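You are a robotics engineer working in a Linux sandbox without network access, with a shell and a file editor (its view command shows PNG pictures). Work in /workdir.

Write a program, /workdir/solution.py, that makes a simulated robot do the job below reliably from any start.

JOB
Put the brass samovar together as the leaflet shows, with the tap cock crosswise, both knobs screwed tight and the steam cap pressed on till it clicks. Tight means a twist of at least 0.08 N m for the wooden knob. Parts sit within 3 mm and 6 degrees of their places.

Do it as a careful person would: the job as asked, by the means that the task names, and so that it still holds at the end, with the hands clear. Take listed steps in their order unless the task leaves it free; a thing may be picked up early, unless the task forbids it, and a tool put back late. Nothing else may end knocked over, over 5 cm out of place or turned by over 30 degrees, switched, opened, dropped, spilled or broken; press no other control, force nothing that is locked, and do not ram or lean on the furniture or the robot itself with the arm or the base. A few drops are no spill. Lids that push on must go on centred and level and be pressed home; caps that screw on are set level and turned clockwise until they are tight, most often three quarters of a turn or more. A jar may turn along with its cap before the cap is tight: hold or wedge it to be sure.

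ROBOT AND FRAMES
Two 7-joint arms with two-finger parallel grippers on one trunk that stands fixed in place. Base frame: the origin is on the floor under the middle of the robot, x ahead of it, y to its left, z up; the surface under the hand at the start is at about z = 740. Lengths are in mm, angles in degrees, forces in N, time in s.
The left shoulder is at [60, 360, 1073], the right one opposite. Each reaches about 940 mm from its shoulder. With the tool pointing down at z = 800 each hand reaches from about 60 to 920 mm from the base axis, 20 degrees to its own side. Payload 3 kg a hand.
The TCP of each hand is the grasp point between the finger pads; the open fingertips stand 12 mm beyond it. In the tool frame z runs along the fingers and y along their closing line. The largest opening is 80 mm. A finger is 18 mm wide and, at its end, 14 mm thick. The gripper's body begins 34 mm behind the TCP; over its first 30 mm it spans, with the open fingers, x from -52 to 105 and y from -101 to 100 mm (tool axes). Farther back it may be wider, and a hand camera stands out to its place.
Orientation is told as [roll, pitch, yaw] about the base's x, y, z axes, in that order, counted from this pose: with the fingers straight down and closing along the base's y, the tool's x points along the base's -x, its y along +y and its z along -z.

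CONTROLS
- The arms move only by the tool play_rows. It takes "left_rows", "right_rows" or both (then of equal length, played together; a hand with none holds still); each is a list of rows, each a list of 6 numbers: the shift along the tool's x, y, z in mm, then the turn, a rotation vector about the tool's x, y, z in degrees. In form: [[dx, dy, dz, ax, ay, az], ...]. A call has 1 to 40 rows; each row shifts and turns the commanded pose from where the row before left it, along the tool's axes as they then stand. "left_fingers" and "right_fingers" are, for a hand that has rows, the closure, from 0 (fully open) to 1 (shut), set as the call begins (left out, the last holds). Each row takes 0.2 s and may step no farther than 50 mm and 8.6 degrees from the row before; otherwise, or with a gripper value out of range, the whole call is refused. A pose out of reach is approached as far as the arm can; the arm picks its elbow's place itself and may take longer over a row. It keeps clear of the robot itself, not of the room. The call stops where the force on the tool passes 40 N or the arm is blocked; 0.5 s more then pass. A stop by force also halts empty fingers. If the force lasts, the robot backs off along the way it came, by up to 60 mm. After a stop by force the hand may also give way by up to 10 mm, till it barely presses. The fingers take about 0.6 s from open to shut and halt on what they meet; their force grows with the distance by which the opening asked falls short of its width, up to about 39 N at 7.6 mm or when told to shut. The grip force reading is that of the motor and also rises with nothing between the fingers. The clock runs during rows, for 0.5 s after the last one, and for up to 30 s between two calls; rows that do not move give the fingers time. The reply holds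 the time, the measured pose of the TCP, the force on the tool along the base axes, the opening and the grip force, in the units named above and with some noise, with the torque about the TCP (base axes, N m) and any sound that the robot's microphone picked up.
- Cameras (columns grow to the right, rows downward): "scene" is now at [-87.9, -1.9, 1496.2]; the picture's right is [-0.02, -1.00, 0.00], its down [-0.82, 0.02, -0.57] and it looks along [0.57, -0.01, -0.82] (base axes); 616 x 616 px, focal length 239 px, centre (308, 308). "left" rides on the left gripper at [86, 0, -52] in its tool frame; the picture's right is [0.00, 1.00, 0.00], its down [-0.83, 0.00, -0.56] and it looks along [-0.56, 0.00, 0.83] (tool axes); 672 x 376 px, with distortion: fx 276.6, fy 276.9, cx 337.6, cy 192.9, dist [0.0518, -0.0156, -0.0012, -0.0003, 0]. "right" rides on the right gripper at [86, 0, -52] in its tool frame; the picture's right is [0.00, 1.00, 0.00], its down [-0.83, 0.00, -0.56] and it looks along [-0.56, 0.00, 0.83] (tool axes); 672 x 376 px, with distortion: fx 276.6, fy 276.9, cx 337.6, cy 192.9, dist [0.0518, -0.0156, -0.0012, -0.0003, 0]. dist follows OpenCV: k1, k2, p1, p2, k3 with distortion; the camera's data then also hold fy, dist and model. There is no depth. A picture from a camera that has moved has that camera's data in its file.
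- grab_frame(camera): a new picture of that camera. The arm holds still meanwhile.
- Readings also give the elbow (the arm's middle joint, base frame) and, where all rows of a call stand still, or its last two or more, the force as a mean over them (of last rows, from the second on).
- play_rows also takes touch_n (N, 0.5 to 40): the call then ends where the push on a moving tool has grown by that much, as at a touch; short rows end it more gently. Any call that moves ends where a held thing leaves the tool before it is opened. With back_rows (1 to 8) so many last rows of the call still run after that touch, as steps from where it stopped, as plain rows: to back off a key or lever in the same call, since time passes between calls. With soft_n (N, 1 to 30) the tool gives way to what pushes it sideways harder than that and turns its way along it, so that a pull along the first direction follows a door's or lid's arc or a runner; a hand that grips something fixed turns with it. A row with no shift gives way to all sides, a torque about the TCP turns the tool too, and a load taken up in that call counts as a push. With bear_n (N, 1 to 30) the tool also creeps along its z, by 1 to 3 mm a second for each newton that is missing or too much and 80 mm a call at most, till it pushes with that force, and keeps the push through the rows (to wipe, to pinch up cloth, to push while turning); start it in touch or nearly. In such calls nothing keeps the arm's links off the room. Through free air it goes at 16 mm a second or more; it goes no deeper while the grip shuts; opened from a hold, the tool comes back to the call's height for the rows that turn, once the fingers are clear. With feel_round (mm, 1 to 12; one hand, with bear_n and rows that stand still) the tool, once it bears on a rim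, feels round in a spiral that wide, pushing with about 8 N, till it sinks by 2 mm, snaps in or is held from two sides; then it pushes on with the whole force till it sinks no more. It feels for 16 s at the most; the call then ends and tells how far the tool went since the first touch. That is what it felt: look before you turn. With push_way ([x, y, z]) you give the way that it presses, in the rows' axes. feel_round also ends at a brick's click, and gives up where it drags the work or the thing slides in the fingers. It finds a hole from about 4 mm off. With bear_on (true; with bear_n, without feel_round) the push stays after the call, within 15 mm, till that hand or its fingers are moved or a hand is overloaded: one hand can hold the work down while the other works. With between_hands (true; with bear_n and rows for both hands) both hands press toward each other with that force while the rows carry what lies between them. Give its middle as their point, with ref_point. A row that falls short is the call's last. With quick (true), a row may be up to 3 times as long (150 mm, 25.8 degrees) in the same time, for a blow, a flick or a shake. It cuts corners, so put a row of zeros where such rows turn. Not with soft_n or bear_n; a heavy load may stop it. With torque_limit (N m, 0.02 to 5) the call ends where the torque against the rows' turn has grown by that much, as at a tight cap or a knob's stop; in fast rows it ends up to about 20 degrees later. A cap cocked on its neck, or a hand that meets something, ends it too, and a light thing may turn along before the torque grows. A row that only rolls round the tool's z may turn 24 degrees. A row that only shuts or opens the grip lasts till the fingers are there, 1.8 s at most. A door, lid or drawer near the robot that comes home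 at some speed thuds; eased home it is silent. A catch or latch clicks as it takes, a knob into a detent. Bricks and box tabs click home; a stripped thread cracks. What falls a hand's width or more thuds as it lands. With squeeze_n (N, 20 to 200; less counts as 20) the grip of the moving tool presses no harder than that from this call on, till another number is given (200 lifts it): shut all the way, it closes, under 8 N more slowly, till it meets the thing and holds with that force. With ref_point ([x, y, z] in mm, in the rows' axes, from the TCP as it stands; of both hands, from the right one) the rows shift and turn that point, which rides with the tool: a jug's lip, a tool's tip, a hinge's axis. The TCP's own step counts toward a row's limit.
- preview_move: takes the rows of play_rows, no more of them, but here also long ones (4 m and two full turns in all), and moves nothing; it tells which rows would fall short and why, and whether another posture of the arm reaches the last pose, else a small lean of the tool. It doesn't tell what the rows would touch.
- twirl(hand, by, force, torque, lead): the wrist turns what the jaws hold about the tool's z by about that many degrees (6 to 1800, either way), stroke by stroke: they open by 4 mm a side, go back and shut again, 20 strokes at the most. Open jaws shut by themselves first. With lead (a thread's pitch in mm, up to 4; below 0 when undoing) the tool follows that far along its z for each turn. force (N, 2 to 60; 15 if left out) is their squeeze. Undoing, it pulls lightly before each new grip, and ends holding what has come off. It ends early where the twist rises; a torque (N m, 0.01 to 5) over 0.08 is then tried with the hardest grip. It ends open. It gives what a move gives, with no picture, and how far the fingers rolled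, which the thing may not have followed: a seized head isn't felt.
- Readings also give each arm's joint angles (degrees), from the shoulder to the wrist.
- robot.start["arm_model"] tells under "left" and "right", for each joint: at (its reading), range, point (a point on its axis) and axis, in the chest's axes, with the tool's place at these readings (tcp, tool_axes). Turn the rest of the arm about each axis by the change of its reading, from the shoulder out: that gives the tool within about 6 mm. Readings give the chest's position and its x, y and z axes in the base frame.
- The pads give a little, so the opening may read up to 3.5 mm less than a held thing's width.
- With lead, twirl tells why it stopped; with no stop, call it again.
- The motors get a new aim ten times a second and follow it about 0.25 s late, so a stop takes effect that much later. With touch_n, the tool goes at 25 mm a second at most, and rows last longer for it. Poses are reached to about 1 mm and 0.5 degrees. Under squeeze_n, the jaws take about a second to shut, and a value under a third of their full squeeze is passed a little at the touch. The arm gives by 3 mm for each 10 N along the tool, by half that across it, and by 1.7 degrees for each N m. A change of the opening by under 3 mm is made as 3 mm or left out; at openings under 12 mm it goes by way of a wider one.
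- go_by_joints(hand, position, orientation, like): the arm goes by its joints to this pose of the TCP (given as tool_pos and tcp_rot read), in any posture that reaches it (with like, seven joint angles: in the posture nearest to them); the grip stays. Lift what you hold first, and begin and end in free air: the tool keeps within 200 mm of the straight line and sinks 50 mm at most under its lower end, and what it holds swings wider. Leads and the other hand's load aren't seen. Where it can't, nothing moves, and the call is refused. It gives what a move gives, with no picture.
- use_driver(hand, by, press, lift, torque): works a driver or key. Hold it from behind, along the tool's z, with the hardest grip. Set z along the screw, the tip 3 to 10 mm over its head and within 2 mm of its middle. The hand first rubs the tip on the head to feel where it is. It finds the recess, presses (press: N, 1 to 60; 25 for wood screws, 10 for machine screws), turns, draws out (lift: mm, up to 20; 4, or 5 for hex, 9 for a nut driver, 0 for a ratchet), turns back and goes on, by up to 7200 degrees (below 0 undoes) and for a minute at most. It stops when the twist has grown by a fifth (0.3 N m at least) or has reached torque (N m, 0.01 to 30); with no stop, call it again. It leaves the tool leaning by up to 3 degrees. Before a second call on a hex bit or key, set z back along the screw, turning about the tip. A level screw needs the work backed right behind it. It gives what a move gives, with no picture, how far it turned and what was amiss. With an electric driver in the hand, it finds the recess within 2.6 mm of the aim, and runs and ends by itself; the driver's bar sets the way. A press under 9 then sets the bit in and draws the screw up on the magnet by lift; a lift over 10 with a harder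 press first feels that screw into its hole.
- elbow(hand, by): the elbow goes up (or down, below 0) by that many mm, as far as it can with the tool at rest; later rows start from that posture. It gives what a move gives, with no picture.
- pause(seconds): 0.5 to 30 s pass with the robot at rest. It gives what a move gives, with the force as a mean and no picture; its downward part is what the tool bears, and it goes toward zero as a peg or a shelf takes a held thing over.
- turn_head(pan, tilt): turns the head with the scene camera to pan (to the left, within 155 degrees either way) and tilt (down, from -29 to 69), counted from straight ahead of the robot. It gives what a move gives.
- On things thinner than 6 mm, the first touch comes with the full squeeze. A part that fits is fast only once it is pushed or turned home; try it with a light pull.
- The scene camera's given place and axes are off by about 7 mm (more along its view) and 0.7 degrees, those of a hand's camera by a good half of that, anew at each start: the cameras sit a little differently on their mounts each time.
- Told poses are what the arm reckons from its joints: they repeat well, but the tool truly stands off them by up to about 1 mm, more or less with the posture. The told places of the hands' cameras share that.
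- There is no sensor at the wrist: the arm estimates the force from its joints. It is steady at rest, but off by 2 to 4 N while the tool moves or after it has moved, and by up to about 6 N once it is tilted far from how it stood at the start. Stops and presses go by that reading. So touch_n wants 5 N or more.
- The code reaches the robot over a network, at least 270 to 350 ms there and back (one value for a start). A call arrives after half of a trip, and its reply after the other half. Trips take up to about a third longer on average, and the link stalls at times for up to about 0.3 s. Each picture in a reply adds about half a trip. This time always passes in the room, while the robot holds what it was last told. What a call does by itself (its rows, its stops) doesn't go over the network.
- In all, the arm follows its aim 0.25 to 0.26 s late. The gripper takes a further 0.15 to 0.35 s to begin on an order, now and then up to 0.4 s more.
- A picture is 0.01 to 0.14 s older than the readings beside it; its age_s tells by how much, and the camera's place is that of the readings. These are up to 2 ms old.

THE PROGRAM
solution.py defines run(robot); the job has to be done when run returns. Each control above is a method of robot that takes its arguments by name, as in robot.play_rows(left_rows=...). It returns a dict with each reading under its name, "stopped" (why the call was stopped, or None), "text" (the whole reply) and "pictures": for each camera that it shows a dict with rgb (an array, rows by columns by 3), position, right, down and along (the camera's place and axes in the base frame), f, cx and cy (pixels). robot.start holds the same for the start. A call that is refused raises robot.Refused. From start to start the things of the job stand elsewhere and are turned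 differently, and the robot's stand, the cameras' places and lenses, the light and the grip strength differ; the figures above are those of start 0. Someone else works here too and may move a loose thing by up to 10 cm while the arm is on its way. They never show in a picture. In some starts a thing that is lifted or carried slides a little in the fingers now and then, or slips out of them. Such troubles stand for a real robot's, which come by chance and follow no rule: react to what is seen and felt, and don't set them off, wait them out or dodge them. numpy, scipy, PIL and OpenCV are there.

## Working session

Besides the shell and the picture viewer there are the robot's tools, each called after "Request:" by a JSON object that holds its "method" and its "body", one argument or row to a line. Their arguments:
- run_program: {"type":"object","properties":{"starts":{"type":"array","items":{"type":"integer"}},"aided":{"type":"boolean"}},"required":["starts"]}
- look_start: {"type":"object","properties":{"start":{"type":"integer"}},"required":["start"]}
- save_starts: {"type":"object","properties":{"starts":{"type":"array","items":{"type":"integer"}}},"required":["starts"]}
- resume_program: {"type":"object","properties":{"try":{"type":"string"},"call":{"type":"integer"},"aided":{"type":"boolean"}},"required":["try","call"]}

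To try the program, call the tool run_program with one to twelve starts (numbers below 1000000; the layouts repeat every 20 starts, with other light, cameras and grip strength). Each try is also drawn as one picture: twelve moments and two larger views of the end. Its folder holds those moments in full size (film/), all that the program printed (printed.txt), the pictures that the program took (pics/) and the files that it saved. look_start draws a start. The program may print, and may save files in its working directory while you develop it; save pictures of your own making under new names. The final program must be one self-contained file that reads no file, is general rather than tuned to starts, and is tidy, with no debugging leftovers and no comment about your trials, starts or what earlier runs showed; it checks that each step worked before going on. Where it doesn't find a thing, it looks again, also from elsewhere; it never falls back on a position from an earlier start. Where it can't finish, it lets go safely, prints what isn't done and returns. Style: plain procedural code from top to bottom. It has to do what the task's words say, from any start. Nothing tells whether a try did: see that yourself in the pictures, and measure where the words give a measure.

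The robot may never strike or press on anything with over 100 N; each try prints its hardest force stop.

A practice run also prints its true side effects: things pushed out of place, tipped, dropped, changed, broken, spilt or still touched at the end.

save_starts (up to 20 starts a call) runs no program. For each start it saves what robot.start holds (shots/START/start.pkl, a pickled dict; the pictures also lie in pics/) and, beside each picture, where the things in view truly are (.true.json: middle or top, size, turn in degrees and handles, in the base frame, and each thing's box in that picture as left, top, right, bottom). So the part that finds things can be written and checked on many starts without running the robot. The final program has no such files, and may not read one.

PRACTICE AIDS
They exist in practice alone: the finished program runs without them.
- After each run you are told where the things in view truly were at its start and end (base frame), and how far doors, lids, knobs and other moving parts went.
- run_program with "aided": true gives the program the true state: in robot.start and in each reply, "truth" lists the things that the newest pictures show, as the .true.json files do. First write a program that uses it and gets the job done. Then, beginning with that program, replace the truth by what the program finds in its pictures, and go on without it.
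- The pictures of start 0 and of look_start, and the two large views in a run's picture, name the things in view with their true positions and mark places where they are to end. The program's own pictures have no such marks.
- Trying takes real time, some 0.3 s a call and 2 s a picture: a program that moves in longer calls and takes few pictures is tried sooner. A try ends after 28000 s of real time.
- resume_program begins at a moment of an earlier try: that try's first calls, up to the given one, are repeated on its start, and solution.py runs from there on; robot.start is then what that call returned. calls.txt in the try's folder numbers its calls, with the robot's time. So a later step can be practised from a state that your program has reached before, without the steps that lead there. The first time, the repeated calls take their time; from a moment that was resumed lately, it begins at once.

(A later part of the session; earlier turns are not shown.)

```bash
cd /workdir && sed -n 1,640p solution.py
```

```text
"""Put the brass samovar together with two arms and their hand cameras.

Poses are 4 x 4 matrices in the base frame; lengths are in mm and angles in degrees.
"""
from contextlib import suppress

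import cv2
import numpy as np
from scipy.ndimage import distance_transform_edt, map_coordinates
from scipy.spatial import ConvexHull
from scipy.spatial.transform import Rotation

HANDS = ('left', 'right')
SIDE = {'left': 1, 'right': -1}
OTHER = {'left': 'right', 'right': 'left'}
TABLE = 740.0

LINK = {}       # the robot and its newest readings
AIM = {}        # hand -> the pose that it was last sent to, while it is known
HELD = {}       # hand -> (part, the part's pose in the tool frame)
POSE = {}       # part -> the pose in which it rests, or rested last
STEPS = []      # the parts that are yet to be fitted or checked, in order
FITTED = set()  # the parts that are on the samovar
FAST = set()    # the parts that were felt or heard to go home
FAULTY = set()  # the fitted parts that could not be put right
ROOM = {}       # the table's top, what else stands on it, and the samovar's site
MOUNT = {}      # hand -> the correction of its camera's told pose
GAINS = {}      # hand -> the white balance of its camera
BIAS = {}       # hand -> the correction of its told position


class Trouble(Exception):
    """A step did not work out."""


# ---------------------------------------------------------------- geometry

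def shift(x=0.0, y=0.0, z=0.0):
    pose = np.eye(4)
    pose[:3, 3] = x, y, z
    return pose


def turn(x=0.0, y=0.0, z=0.0):
    """The pose that a rotation vector gives."""
    pose = np.eye(4)
    pose[:3, :3] = cv2.Rodrigues(np.radians([x, y, z]))[0]
    return pose


def inverse(pose):
    return np.linalg.inv(pose)


def apply(pose, points):
    return np.asarray(points, float) @ pose[:3, :3].T + pose[:3, 3]


def rotation_of(pose):
    return Rotation.from_matrix(pose[:3, :3]).as_rotvec(degrees=True)


def length(vector):
    return np.linalg.norm(vector, axis=-1)


def wrap(angle):
    return (angle + 180) % 360 - 180


def bearing(vector):
    return np.degrees(np.arctan2(vector[1], vector[0]))


def lean_of(pose):
    """How far a pose's z axis leans from the vertical."""
    return np.degrees(np.arccos(min(1.0, abs(pose[2, 2]))))


def nudge(pose, change, pivot=None):
    """Shift a pose and turn it about a pivot (its own origin if none), both in base axes."""
    pivot = pose[:3, 3] if pivot is None else pivot
    return shift(*pivot + change[:3]) @ turn(*change[3:]) @ shift(*-pivot) @ pose


def raised(pose, height):
    return shift(z=height) @ pose


UPRIGHT = np.eye(4)
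DOWN = turn(y=180)
CAMERA = shift(86.4, 0, -52.1) @ turn(y=-34.2) @ turn(z=90)     # in the tool frame


def tool_at(point, yaw=0.0, tilt=0.0):
    return shift(*point) @ turn(z=yaw) @ turn(y=tilt) @ DOWN


# ---------------------------------------------------------------- the parts' shapes

def block(xs, ys, zs):
    return np.array([(x, y, z) for x in xs for y in ys for z in zs], float)


def lathe(*profile, x=0.0, y=0.0):
    """Points on a turned surface, from (radius, height) pairs."""
    count = 48 if max(radius for radius, _ in profile) > 15 else 24
    angles = np.linspace(0, 2 * np.pi, count, endpoint=False)
    return np.array([(x + radius * np.cos(a), y + radius * np.sin(a), z)
                     for radius, z in profile for a in angles])


def disc(radius, z, x=0.0):
    return lathe((radius, z), (radius, z + 0.1), x=x)


def rod(start, end, radius):
    axis = np.subtract(end, start)
    ring = lathe((radius, 0))[::2, :2] @ np.linalg.svd([axis])[2][1:]
    return np.vstack([ring + start, ring + end])


def piece(colour, points, label=''):
    """A convex piece of one colour; a hole is a dark disc."""
    faces = np.unique(ConvexHull(points).equations.round(3), axis=0)
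    return {'colour': colour, 'points': points, 'faces': faces, 'label': label}


# Every part stands on its origin. On the finished samovar all x axes point the way of the tap.
SHAPES = {
    'foot': [piece('brass', lathe((65.6, 0.5), (65.6, 7.5), (38, 27))),
             piece('brass', lathe((35.5, 24), (35.5, 61.5))),
             piece('hole', disc(30.7, 60.8))],
    'grate': [piece('iron', lathe((29.6, 0.5), (29.6, 3.5))),
              piece('iron', lathe((6, 3), (7.5, 18), (7.5, 25.5)))],
    'boiler': [piece('brass', lathe((41, 0), (48, 8), (69.5, 42), (77.7, 72), (78.7, 92), (73, 125))),
               piece('copper', lathe((23.5, 126), (23.5, 168))),
               piece('hole', disc(19.8, 168), 'chimney'),
               piece('brass', rod((68, 0, 40), (114, 0, 40), 6.7)),
               piece('brass', lathe((11, 25), (11, 53.3), x=122.5), 'socket'),
               piece('hole', disc(6.5, 53.3, x=122.5), 'socket'),
               piece('brass', rod((134, 0, 40), (150, 0, 38), 5)),
               piece('brass', rod((151, 0, 37), (155, 0, 15), 4.5)),
               piece('wood', rod((-22, 108, 109), (22, 108, 109), 7.3)),
               piece('wood', rod((-22, -108, 109), (22, -108, 109), 7.3))],
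    'cock': [piece('brass', lathe((5.6, 1), (5.9, 22))),
             piece('brass', lathe((9.3, 22.3), (9.3, 26))),
             piece('brass', np.array([(x, side * y, z) for x in (-2.8, 2.8) for side in (-1, 1)
                                      for y, z in ((5, 26), (16, 36), (19, 48), (10, 58))], float))],
    'lid': [piece('brass', lathe((65, 0.5), (73.2, 6.5), (73.2, 10.3))),
            piece('brass', lathe((28, 10), (28, 29))),
            piece('steel', lathe((2.6, 11), (2.6, 21), y=58), 'stud 1'),
            piece('steel', lathe((2.6, 11), (2.6, 21), y=-58), 'stud 2'),
            piece('brass', lathe((4.3, 11), (4.3, 21), x=-56), 'vent'),
            piece('hole', disc(1.8, 21, x=-56), 'vent')],
    'knob': [piece('wood', lathe((6.7, 0.3), (6.9, 13))),
             piece('wood', lathe((6.7, 12), (10.1, 19), (9.8, 30.7), (6.7, 34.3)))],
    'cap': [piece('copper', lathe((7.8, 0.2), (7.8, 16.3), (2.3, 19.3))),
            piece('copper', lathe((2.2, 19), (2.2, 23)))],
    'crown': [piece('brass', lathe((28.7, 0.5), (29.5, 26), (29.5, 39.6))),
              piece('hole', disc(18.8, 29))],
    'teapot': [piece('china', lathe((24, 0.5), (24, 11))),
               piece('china', lathe((25, 10), (38, 21), (40.5, 34), (37, 47), (25, 60))),
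               piece('china', lathe((24, 58), (24, 71.7))),
               piece('hole', disc(20.2, 71.7)),
               piece('china', rod((0, -36, 28), (0, -57, 37), 6)),
               piece('china', rod((0, -57, 38), (0, -63, 59), 5.6)),
               piece('china', rod((0, -62, 56), (0, -72, 66), 5.2)),
               piece('china', rod((0, 34, 52), (0, 56, 56), 4.3)),
               piece('china', rod((0, 56, 56), (0, 65, 44), 4.3)),
               piece('china', rod((0, 65, 44), (0, 52, 29), 4.3))],
    'teapot lid': [piece('china', lathe((19.7, 0), (19.7, 6))),
                   piece('red', lathe((24.2, 6), (24.2, 8.5), (6, 15))),
                   piece('china', lathe((5, 15), (7.7, 20), (7.7, 28), (5, 30)))],
    'block': [piece('wood', block((-22, 22), (-22, 22), (0, 30)))],
}

# For finding a part: its colour, the height and radius of its bulk, and the yaws worth trying.
BULK = {'boiler': ('brass', 80, 70, range(0, 360, 8)),
        'lid': ('brass', 10, 68, [0]),
        'foot': ('brass', 12, 58, [0]),
        'teapot': ('china', 42, 34, range(0, 360, 10)),
        'block': ('wood', 25, 20, range(0, 90, 15)),
        'crown': ('brass', 25, 28, [0]),
        'grate': ('iron', 3, 28, [0]),
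        'teapot lid': ('red', 9, 22, [0]),
        'cock': ('brass', 40, 9, range(0, 180, 15)),
        'knob': ('wood', 24, 9, [0]),
        'cap': ('copper', 12, 7, [0])}

# The ways in which a part can lie on its side or on its head, with its bulk over the origin.
LYING = {'knob': [shift(z=height) @ turn(y=tilt) @ shift(z=-19)
                  for tilt, height in ((92, 10.5), (79.5, 10.5), (142, 15.7), (180, 15.3))],
         'cap': [shift(z=8) @ turn(y=90) @ shift(z=-10)],
         'cock': [shift(z=6.3) @ turn(y=101.5) @ shift(z=-40)],
         'crown': [shift(z=29.2) @ turn(y=87) @ shift(z=-20), shift(z=39.8) @ turn(y=180)],
         'teapot': [shift(z=38) @ turn(y=tilt) @ turn(z=roll) @ shift(z=-35)
                    for tilt, roll in ((57, 48), (57, 132), (118, 18), (118, 162))]}

# For taking a part upright: the height of the TCP on it, and its width there.
GRIPS = {'foot': (50, 72), 'grate': (20, 14.6), 'boiler': (153, 47), 'cock': (46, 37), 'lid': (31, 55.6),
         'knob': (31, 19.2), 'cap': (20.5, 15), 'crown': (35, 58), 'teapot': (75.5, 47.6),
         'teapot lid': (29, 15)}

# For taking it lying: the same at its lower end and at its middle, and its length if it has flat ends.
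SIDE_GRIPS = {'knob': ((2, 13), (17.3, 20), 34), 'cap': ((-3, 15), (11.6, 15), 23),
              'cock': ((4, 11.4), (12, 11.4), None), 'crown': ((5, 57.6), (20, 58), None),
              'teapot': ((-1.5, 47.6), (None, None), None)}

# In the leaflet's order: what a part goes on, its place there, how deep it goes in, what marks the spot.
SEATS = {'grate': ('foot', (0, 0, 46), 16, None),
         'boiler': ('foot', (0, 0, 54), 8, None),
         'cock': ('boiler', (122.5, 0, 32), 21, 'socket'),
         'lid': ('boiler', (0, 0, 119), 45, 'chimney'),
         'knob 1': ('lid', (0, 58, 11), 11, 'stud 1'),
         'knob 2': ('lid', (0, -58, 11), 11, 'stud 2'),
         'cap': ('lid', (-56, 0, 11), 10, 'vent'),
         'crown': ('boiler', (0, 0, 148), 20, 'chimney'),
         'teapot': ('crown', (0, 0, 30), 10, None),
         'teapot lid': ('teapot', (0, 0, 66.5), 6, None)}


def kind(part):
    return part.rstrip(' 12')


def lies(part, pose):
    return kind(part) in LYING and pose[2, 2] < 0.7


def rests(part):
    return [UPRIGHT, *LYING.get(kind(part), [])]


def rest_of(part, pose):
    """The way of resting on the table that comes nearest to a pose."""
    return min(rests(part), key=lambda rest: length((rest - pose)[2, :3]))


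def resting(rest, x, y, yaw):
    return shift(x, y, TABLE) @ turn(z=yaw) @ rest


# ---------------------------------------------------------------- pictures

def ramp(values, low, high):
    return np.clip((values - low) / (high - low), 0, 1)


def finger_pieces(width):
    inner = width / 2
    pad = block((-11, 11), (inner - 0.5, inner + 15), (-10, 13))
    stalk = np.vstack([block((-11, 11), (inner + 4, inner + 16), [-7]),
                       block((-15, 15), (inner + 14, inner + 32), [-36])])
    return [piece('finger', points * (1, side, 1)) for points in (pad, stalk) for side in (1, -1)]


def channels(hand, picture):
    """A picture's red, green and blue, balanced by the table, which is the bluest third of a camera's first one."""
    smooth = cv2.GaussianBlur(picture['rgb'].astype(np.float32), (0, 0), 0.8) + 6
    if hand not in GAINS:
        warmth = cv2.GaussianBlur(smooth[..., 0] / smooth[..., 2], (0, 0), 3)
        GAINS[hand] = np.float32([87, 110, 134]) / np.median(smooth[warmth < np.percentile(warmth, 33)], axis=0)
    return (smooth * GAINS[hand]).transpose(2, 0, 1)


def make_view(hand, picture, width):
    """A picture with its colour features: signed ones for edges, memberships for areas."""
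    red, green, blue = channels(hand, picture)
    yellow, ruddy = (red - blue) / (red + blue), (red - green) / (red + green)
    bluish = (yellow < -0.09) & (ruddy < -0.04) & (green < blue)
    level = np.median(green[bluish]) if bluish.mean() > 0.02 else np.median(green)
    tint = np.median(yellow[bluish]) if bluish.mean() > 0.02 else -0.2
    light, warmth = green / level, yellow - tint
    grey = ramp(warmth, 0.08, 0.14) * ramp(yellow, 0.2, 0.14) * ramp(ruddy, -0.08, -0.05)
    wood = ramp(yellow, 0.02, 0.12) * ramp(ruddy / np.maximum(yellow, 0.05), 0.3, 0.42)
    red_part = ramp(ruddy, 0.1, 0.2) * ramp(ruddy / np.maximum(yellow, 0.05), 0.7, 0.9)
    brass = ramp(yellow, 0.1, 0.22) * ramp(ruddy / np.maximum(yellow, 0.05), 0.5, 0.38)
    darkness = -0.5 * np.sqrt(light * (1 + ruddy))
    axes = np.linalg.svd(np.array([picture['right'], picture['down'], picture['along']], float).T)
    camera = shift(*picture['position'])
    camera[:3, :3] = axes[0] @ axes[2]
    tool = camera @ inverse(CAMERA)
    return {'hand': hand, 'picture': picture, 'camera': camera, 'tool': tool,
            'fingers': [(part, tool) for part in finger_pieces(width)],
            'edges': {'brass': yellow, 'steel': -yellow, 'iron': darkness + warmth / 2, 'hole': darkness,
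                      'wood': 1.5 * ruddy, 'copper': 1.5 * ruddy, 'red': ruddy,
                      'china': 0.25 * np.minimum(red, blue) / level},
            'areas': {'brass': brass, 'wood': wood * (1 - red_part), 'copper': wood, 'red': red_part,
                      'iron': ramp(warmth, 0.06, 0.14) * ramp(yellow, 0.2, 0.12) * ramp(light, 0.95, 0.75),
                      'china': np.maximum(grey * ramp(light, 0.5, 0.8), red_part / 2),
                      'table': ramp(warmth, 0.15, 0.08) * ramp(green / blue, 1.02, 0.96)}}


def camera_of(view):
    return view['camera'] @ MOUNT.get(view['hand'], np.eye(4))


def project(view, points, camera=None):
    """Pixel places of points; those that are out of the lens's field land far outside."""
    picture = view['picture']
    local = apply(inverse(camera_of(view) if camera is None else camera), points)
    depth = np.maximum(local[..., 2], 1.0)
    x, y = local[..., 0] / depth, local[..., 1] / depth
    k1, k2, p1, p2, k3 = picture['dist']
    square = np.minimum(x * x + y * y, 2.6)
    gain = 1 + square * (k1 + square * (k2 + square * k3))
    cross = np.clip(2 * x * y, -3, 3)
    u = x * gain + p1 * cross + p2 * (square + 2 * np.minimum(x * x, 3))
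    v = y * gain + p2 * cross + p1 * (square + 2 * np.minimum(y * y, 3))
    pixels = np.stack([picture['f'] * u + picture['cx'], picture['fy'] * v + picture['cy']], -1)
    return np.clip(pixels, -4000, 4000)


def sample(image, pixels):
    """Values of an image at pixel places, 0 outside it."""
    return map_coordinates(image, [pixels[..., 1], pixels[..., 0]], order=1)


def pieces_of(poses):
    return [(shape, pose) for part, pose in poses.items() for shape in SHAPES[kind(part)]]


def cover(view, pieces, margin=0):
    """The pixels that the pieces cover."""
    mask = np.zeros(view['picture']['rgb'].shape[:2], np.uint8)
    for shape, pose in pieces:
        pixels = project(view, apply(pose, shape['points'])).round().astype(np.int32)
        if np.abs(pixels).max() < 4000:
            cv2.fillConvexPoly(mask, cv2.convexHull(pixels), 1)
    return cv2.dilate(mask, np.ones((2 * margin + 1,) * 2, np.uint8)).astype(np.float32)


def hidden(points, eye, shape, pose):
    """Which points a convex piece hides from the eye."""
    local = apply(inverse(pose), np.vstack([points, eye]))
    heights = local @ shape['faces'][:, :3].T + shape['faces'][:, 3] + 0.8
    start, end = heights[:-1], heights[-1]
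    crossing = start / (start - end + 1e-9)
< truncated lines 340-347 >
....float32), returnPoints=False)[:, 0]
    ring = np.append(ring, ring[0])
    sides = np.diff(pixels[ring], axis=0)
    way = np.append(0, np.cumsum(length(sides)))
    stops = np.linspace(0, way[-1], int(np.clip(way[-1] / spacing, 12, 90)), endpoint=False)
    points = np.stack([np.interp(stops, way, column) for column in shape['points'][ring].T], -1)
    sides = sides[np.clip(np.searchsorted(way, stops, 'right') - 1, 0, len(sides) - 1)]
    normals = np.c_[sides[:, 1], -sides[:, 0]] / np.maximum(length(sides), 1e-6)[:, None]
    return points, project(view, apply(pose, points)), normals


def in_picture(view, pixels, margin):
    height, width = view['picture']['rgb'].shape[:2]
    return ((pixels > margin) & (pixels < (width - 1 - margin, height - 1 - margin))).all(-1)


# ---------------------------------------------------------------- fitting shapes to edges

def outline(view, part, poses, label):
    """The stretches of a part's outline that can be seen, piece by piece."""
    eye = camera_of(view)[:3, 3]
    near = {name: pose for name, pose in poses.items() if length(pose[:2, 3] - poses[part][:2, 3]) < 300}
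    others = pieces_of(near) + view['fingers']
    spots = [project(view, apply(pose, shape['points'])) for shape, pose in others]
    fingers = cover(view, view['fingers'], 2)
    stretches = []
    for shape in SHAPES[kind(part)]:
        if not shape['label'].startswith(label) or (shape['colour'] == 'hole' and lean_of(poses[part]) > 45):
            continue
        points, pixels, normals = contour(view, shape, poses[part], 2.5)
        seen = in_picture(view, pixels, 5)
        if not seen.any():
            continue
        world = apply(poses[part], points)
        low, high = pixels.min(0) - 3, pixels.max(0) + 3
        alike = []
        for (other, pose), spot in zip(others, spots):
            if (other is shape and pose is poses[part]) or (spot.min(0) > high).any() or (spot.max(0) < low).any():
                continue
            if other['colour'] == shape['colour']:
                alike.append((other, pose))
            if not (shape['colour'] == 'hole' and pose is poses[part]):
                seen &= ~hidden(world, eye, other, pose)
        behind = np.maximum(cover(view, alike), fingers if part in dict(HELD.values()) else 0)
        seen &= sample(behind, pixels + 2.5 * normals) < 0.3
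        if seen.any():
            stretches.append((shape['colour'], points[seen], pixels[seen], normals[seen]))
    return stretches


def find_edges(view, stretches, reach):
    """The steepest fall of each piece's colour across its outline: points, edge pixels, normals."""
    steps = np.arange(-reach - 1.5, reach + 1.51, 0.5)
    found = [np.zeros((0, 7))]
    for colour, points, pixels, normals in stretches:
        profile = sample(view['edges'][colour], pixels[:, None] + steps[:, None] * normals[:, None])
        fall, places = profile[:, :-4] - profile[:, 4:], steps[2:-2]
        best = (fall * (1 - 0.3 * (places / reach) ** 2))[:, 1:-1].argmax(1) + 1
        before, peak, after = (fall[np.arange(len(best)), best + k] for k in (-1, 0, 1))
        offsets = places[best] + 0.25 * (before - after) / np.minimum(before - 2 * peak + after, -1e-6)
        good = (peak > 0.045) & (np.abs(offsets - places[best]) < 0.5) & in_picture(view, pixels, reach + 2)
        found.append(np.c_[points, pixels + offsets[:, None] * normals, normals][good])
    found = np.vstack(found)
    return found[:, :3], found[:, 3:5], found[:, 5:]


def refine(poses, freedom, views, reaches=(6, 4, 2.5, 2), label='', tune=()):
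    """Fit poses to the edges in the views, and with tune also those hands' camera mounts.

    freedom gives each fitted part's likely error along and about the base axes (0: fixed).
    Returns the poses and, for each fitted part, the share of its outline that lies on edges.
    """
    poses, first = dict(poses), dict(poses)
    spread = np.array(list(freedom.values()) + [(3, 3, 8, 0.5, 0.5, 0.5)] * len(tune), float)
    slots = {name: index for index, name in enumerate([*freedom, *tune])}
    mounts = {hand: MOUNT.get(hand, np.eye(4)) for hand in HANDS}

    def unpack(values):
        changes = np.zeros(spread.shape)
        changes[spread > 0] = values[1:] * spread[spread > 0]
        return ({part: nudge(first[part], changes[slots[part]]) for part in freedom},
                {hand: mounts[hand] @ nudge(np.eye(4), changes[slots[hand]]) for hand in tune})

    def misfits(values):
        trial, tuned = unpack(values)
        return [((project(view, apply(trial[part], points),
                          view['camera'] @ tuned.get(view['hand'], mounts[view['hand']])) - pixels)
                 * normals).sum(1) + 0.15 * values[0] for part, view, points, pixels, normals in marks]

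    values = np.zeros(1 + np.count_nonzero(spread))
    for reach in reaches:
        marks, counts = [], dict.fromkeys(freedom, 0)
        for part in freedom:
            for view in views:
                stretches = outline(view, part, poses, label)
                counts[part] += sum(len(points) for _, points, _, _ in stretches)
                marks.append((part, view, *find_edges(view, stretches, reach)))
        scale = max(0.4, reach / 5)
        for _ in range(3):
            errors = np.concatenate(misfits(values))
            slopes = np.array([np.concatenate(misfits(values + step)) - errors
                               for step in np.eye(len(values)) * 0.01]).T / 0.01
            weights = 0.5 / (scale ** 2 + errors ** 2)
            values = values - np.linalg.solve(slopes.T * weights @ slopes + np.eye(len(values)),
                                              slopes.T * weights @ errors + values)
        trial, tuned = unpack(values)
        poses.update(trial)
        MOUNT.update(tuned)
    shares = dict.fromkeys(freedom, 0.0)
    for mark, errors in zip(marks, misfits(values)):
        shares[mark[0]] += np.count_nonzero(np.abs(errors) < 1.2) / (counts[mark[0]] + 8)
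    return poses, shares


def contrast(part, poses, views, label):
    """How well the colours fall off across the outline of a part's labelled pieces."""
    falls = [sample(view['edges'][colour], pixels - 1.5 * normals)
             - sample(view['edges'][colour], pixels + 1.5 * normals)
             for view in views for colour, _, pixels, normals in outline(view, part, poses, label)]
    return np.clip(np.concatenate(falls + [np.zeros(8)]), -0.25, 0.25).mean()


# ---------------------------------------------------------------- finding parts by colour

def free_pixels(view, poses):
    return 1 - cover(view, pieces_of(poses) + view['fingers'], 3)


def match(part, trials, shifts, views, frees, depth):
    """The best of the trial poses and shifts, by the part's colour inside its outline and none outside."""
    best = (0.0, trials[0])
    shapes = [shape for shape in SHAPES[kind(part)] if shape['colour'] not in ('hole', 'steel')]
    for pose in trials:
        total, weight = np.zeros(len(shifts)), np.full(len(shifts), 6.0)
        for view, free in zip(views, frees):
            own = cover(view, [(shape, pose) for shape in shapes])
            for shape in shapes:
                points, pixels, normals = contour(view, shape, pose, 2 * depth)
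                keep = sample(own, pixels + 2 * normals) < 0.5
                inward = min(depth, np.ptp(pixels, axis=0).min() / 3)
                pixels = project(view, apply(pose, points[keep])[None] + shifts[:, None])
                inside, outside = pixels - inward * normals[keep], pixels + depth * normals[keep]
                valid = sample(free, inside) * sample(free, outside)
                fits = sample(view['areas'][shape['colour']], inside) * sample(view['areas']['table'], outside)
                total += (valid * fits).sum(1)
                weight += valid.sum(1)
        index = (total / weight).argmax()
        if total[index] / weight[index] > best[0]:
            best = (total[index] / weight[index], shift(*shifts[index]) @ pose)
    return best


def grid(radius, count):
    return block(np.linspace(-radius, radius, count), np.linspace(-radius, radius, count), [0])


GROUND = np.stack(np.meshgrid(np.arange(240, 1140, 4.0), np.arange(-760, 800, 4.0), [0.0],
                              indexing='ij'), -1)[:, :, 0]


def ground_map(views, frees, colour, height):
    """For each spot of the table, how much the views show a colour at that height, and how many see it."""
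    total, weight = 0, 0
    for view, free in zip(views, frees):
        pixels = project(view, GROUND + (0, 0, TABLE + height))
        valid = sample(free, pixels)
        total, weight = total + valid * sample(view['areas'][colour], pixels), weight + valid
    return total / (weight + 0.2), weight


def table_top(views):
    """The spots of the ground grid that lie on the table."""
    share, weight = ground_map(views, [free_pixels(view, {}) for view in views], 'table', 0)
    plain = cv2.morphologyEx((share * weight > 0.6).astype(np.uint8), cv2.MORPH_OPEN, np.ones((7, 7), np.uint8))
    _, labels, stats, _ = cv2.connectedComponentsWithStats(plain)
    if len(stats) < 2:
        raise Trouble('the table is not to be seen')
    spots = np.argwhere(labels == 1 + stats[1:, cv2.CC_STAT_AREA].argmax())[:, ::-1]
    return cv2.fillConvexPoly(np.zeros_like(plain), cv2.convexHull(spots.astype(np.int32)), 1) > 0


def search(part, rest, views, known, region):
    """Likely poses of a part that rests in some way within a region, with their scores, the best first."""
    colour, height, radius, yaws = BULK[kind(part)]
    if rest is not UPRIGHT:
        height, yaws = rest[2, 3] + rest[2, 2] * height, range(0, 360, 20)
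    frees = [free_pixels(view, known) for view in views]
    share = ground_map(views, frees, colour, height)[0]
    heat = (cv2.GaussianBlur(share, (0, 0), radius / 7) - cv2.GaussianBlur(share, (0, 0), radius / 3 + 2)) * region
    found = []
    for _ in range(6):
        x, y, _ = GROUND[np.unravel_index(heat.argmax(), heat.shape)]
        if heat.max() < 0.08:
            break
        heat[length(GROUND - (x, y, 0)) < 1.3 * radius + 10] = 0
        centre = np.array([x, y, TABLE + height])
        order = sorted((length(camera_of(view)[:3, 3] - centre), index) for index, view in enumerate(views)
                       if sample(frees[index], project(view, centre[None]))[0] > 0.5)
        chosen = [index for _, index in order[:3]]
        some = [views[index] for index in chosen], [frees[index] for index in chosen]
        span = 7 + radius / 3
        rough = [resting(rest, x, y, yaw) for yaw in yaws[::1 if radius < 15 else 4]]
        score, pose = match(part, rough, grid(span, 9), *some, 2 + span / 6)
        if score > max([0.15] + [earlier / 2 for earlier, _ in found]):
            x, y = (pose @ inverse(rest))[:2, 3]
            fine = [resting(rest, x, y, yaw) for yaw in yaws]
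            found.append(match(part, fine, grid(span / 4, 5), *some, 2.2))
    return sorted(found, key=lambda option: -option[0])


# ---------------------------------------------------------------- the arms' shape and reach

HAND_BODY = np.vstack([
    block((-14, 14), np.linspace(-108, 108, 15), [-34]),
    block((-24, 24), (-108, 108), (-50, -72)),
    block((-30, 30), np.linspace(-108, 108, 11), [-95]),
    block((-52, -32), (-17, 0, 17), (-38, -80)),
    block([91], (-23, 0, 23), [-46]), block([73], (-23, 0, 23), [-59]),
    block([112], (-23, 0, 23), [-75]), block([50], (-15, 15), [-78])])
STILL = [0.0] * 6


def shoulder(hand):
    return np.array([60.0, 360.0 * SIDE[hand], 1073.0])


def hands_for(pose):
    """Both hands, first the one for which a place is at the easier distance."""
    return sorted(HANDS, key=lambda hand: abs(length((pose[:3, 3] - shoulder(hand))[:2]) - 500))


def posture(hand, tool):
    """With the elbow up: wrist, elbow, whether the wrist can bend that way, and its roll."""
    axis = tool[:3, 2]
    knuckle = tool[:3, 3] - 207 * axis
    ahead = np.cross(axis, np.cross(knuckle - shoulder(hand), (0, 0, -1)))
    offset = ahead = ahead / length(ahead)
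    for _ in range(3):
        wrist = knuckle - 88 * offset
        span = wrist - shoulder(hand)
        flat = np.array([span[0], span[1], 0]) / length(span[:2])
        slope = np.arctan2(span[2], length(span[:2]))
        cosine = (392.7 ** 2 + span @ span - 326.6 ** 2) / (2 * 392.7 * length(span))
        slope -= np.arccos(np.clip(cosine, -1, 1))
        elbow = wrist - 392.7 * (flat * np.cos(slope) + (0, 0, np.sin(slope)))
        forearm = flat * np.cos(slope - 0.21) + (0, 0, np.sin(slope - 0.21))
        across = forearm - axis * (forearm @ axis)
        offset = across / length(across) if length(across - ahead * (across @ ahead)) > 0.07 else ahead
    bend = np.degrees(np.arctan2(forearm @ offset, forearm @ axis))
    roll = SIDE[hand] * np.degrees(np.arctan2(-offset @ tool[:3, 1], -offset @ tool[:3, 0]))
    return wrist, elbow, -18 < bend < 165 and offset @ ahead > 0.3, wrap(roll + 45) - 45


def stretch(hand, tool):
    return length(posture(hand, tool)[0] - shoulder(hand))


def in_reach(hand, tool):
    wrist, _, bends, roll = posture(hand, tool)
    return 235 < length(wrist - shoulder(hand)) < 706 and bends and -192 < roll < 104


def balls_at(points, radius):
    """Balls as rows of x, y, z and radius."""
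    points = np.reshape(points, (-1, 3))
    return np.c_[points, np.full(len(points), radius)]


def finger_balls(tool, width):
    near = block((-9, 0, 9), (width / 2, width / 2 + 14), (12, -9))
    near = np.vstack([near, block((-10, 10), [width / 2 + 26], [-26])])
    return balls_at(apply(tool, np.vstack([near, near * (1, -1, 1)])), 1)


def arm_balls(hand, tool):
    """Balls that cover hand, wrist and forearm, with a margin. The wrist bulges out on the inner side."""
    wrist, elbow, _, _ = posture(hand, tool)
    forearm = wrist + np.linspace(0, 1, 9)[:, None] * (elbow - wrist)
    inward = SIDE[hand] * np.cross(tool[:3, 2], tool[:3, 3] - wrist) / 88
    return np.vstack([balls_at(apply(tool, HAND_BODY), 4),
                      balls_at(apply(tool, block([0], [0], (-125, -165, -207))), 58),
                      balls_at(forearm, 72), balls_at(forearm[:5] + np.outer((100, 95, 85, 70, 45), inward), 60)])


def gap(balls, cylinders):
    """The least distance, up to 60 mm, between balls and upright cylinders (x, y, radius, top)."""
    low, high = (balls[:, :3] - balls[:, 3:]).min(0) - 60, (balls[:, :3] + balls[:, 3:]).max(0) + 60
    near = ((cylinders[:, :2] + cylinders[:, 2:3] > low[:2]) & (cylinders[:, :2] - cylinders[:, 2:3] < high[:2]))
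    cylinders = cylinders[near.all(1) & (cylinders[:, 3] > low[2])]
    aside = np.hypot(balls[:, :1] - cylinders[:, 0], balls[:, 1:2] - cylinders[:, 1]) - cylinders[:, 2]
    above = balls[:, 2:3] - cylinders[:, 3]
    apart = np.where((aside > 0) & (above > 0), np.hypot(aside, above), np.maximum(aside, above))
    return (apart - balls[:, 3:]).min(initial=60)
```

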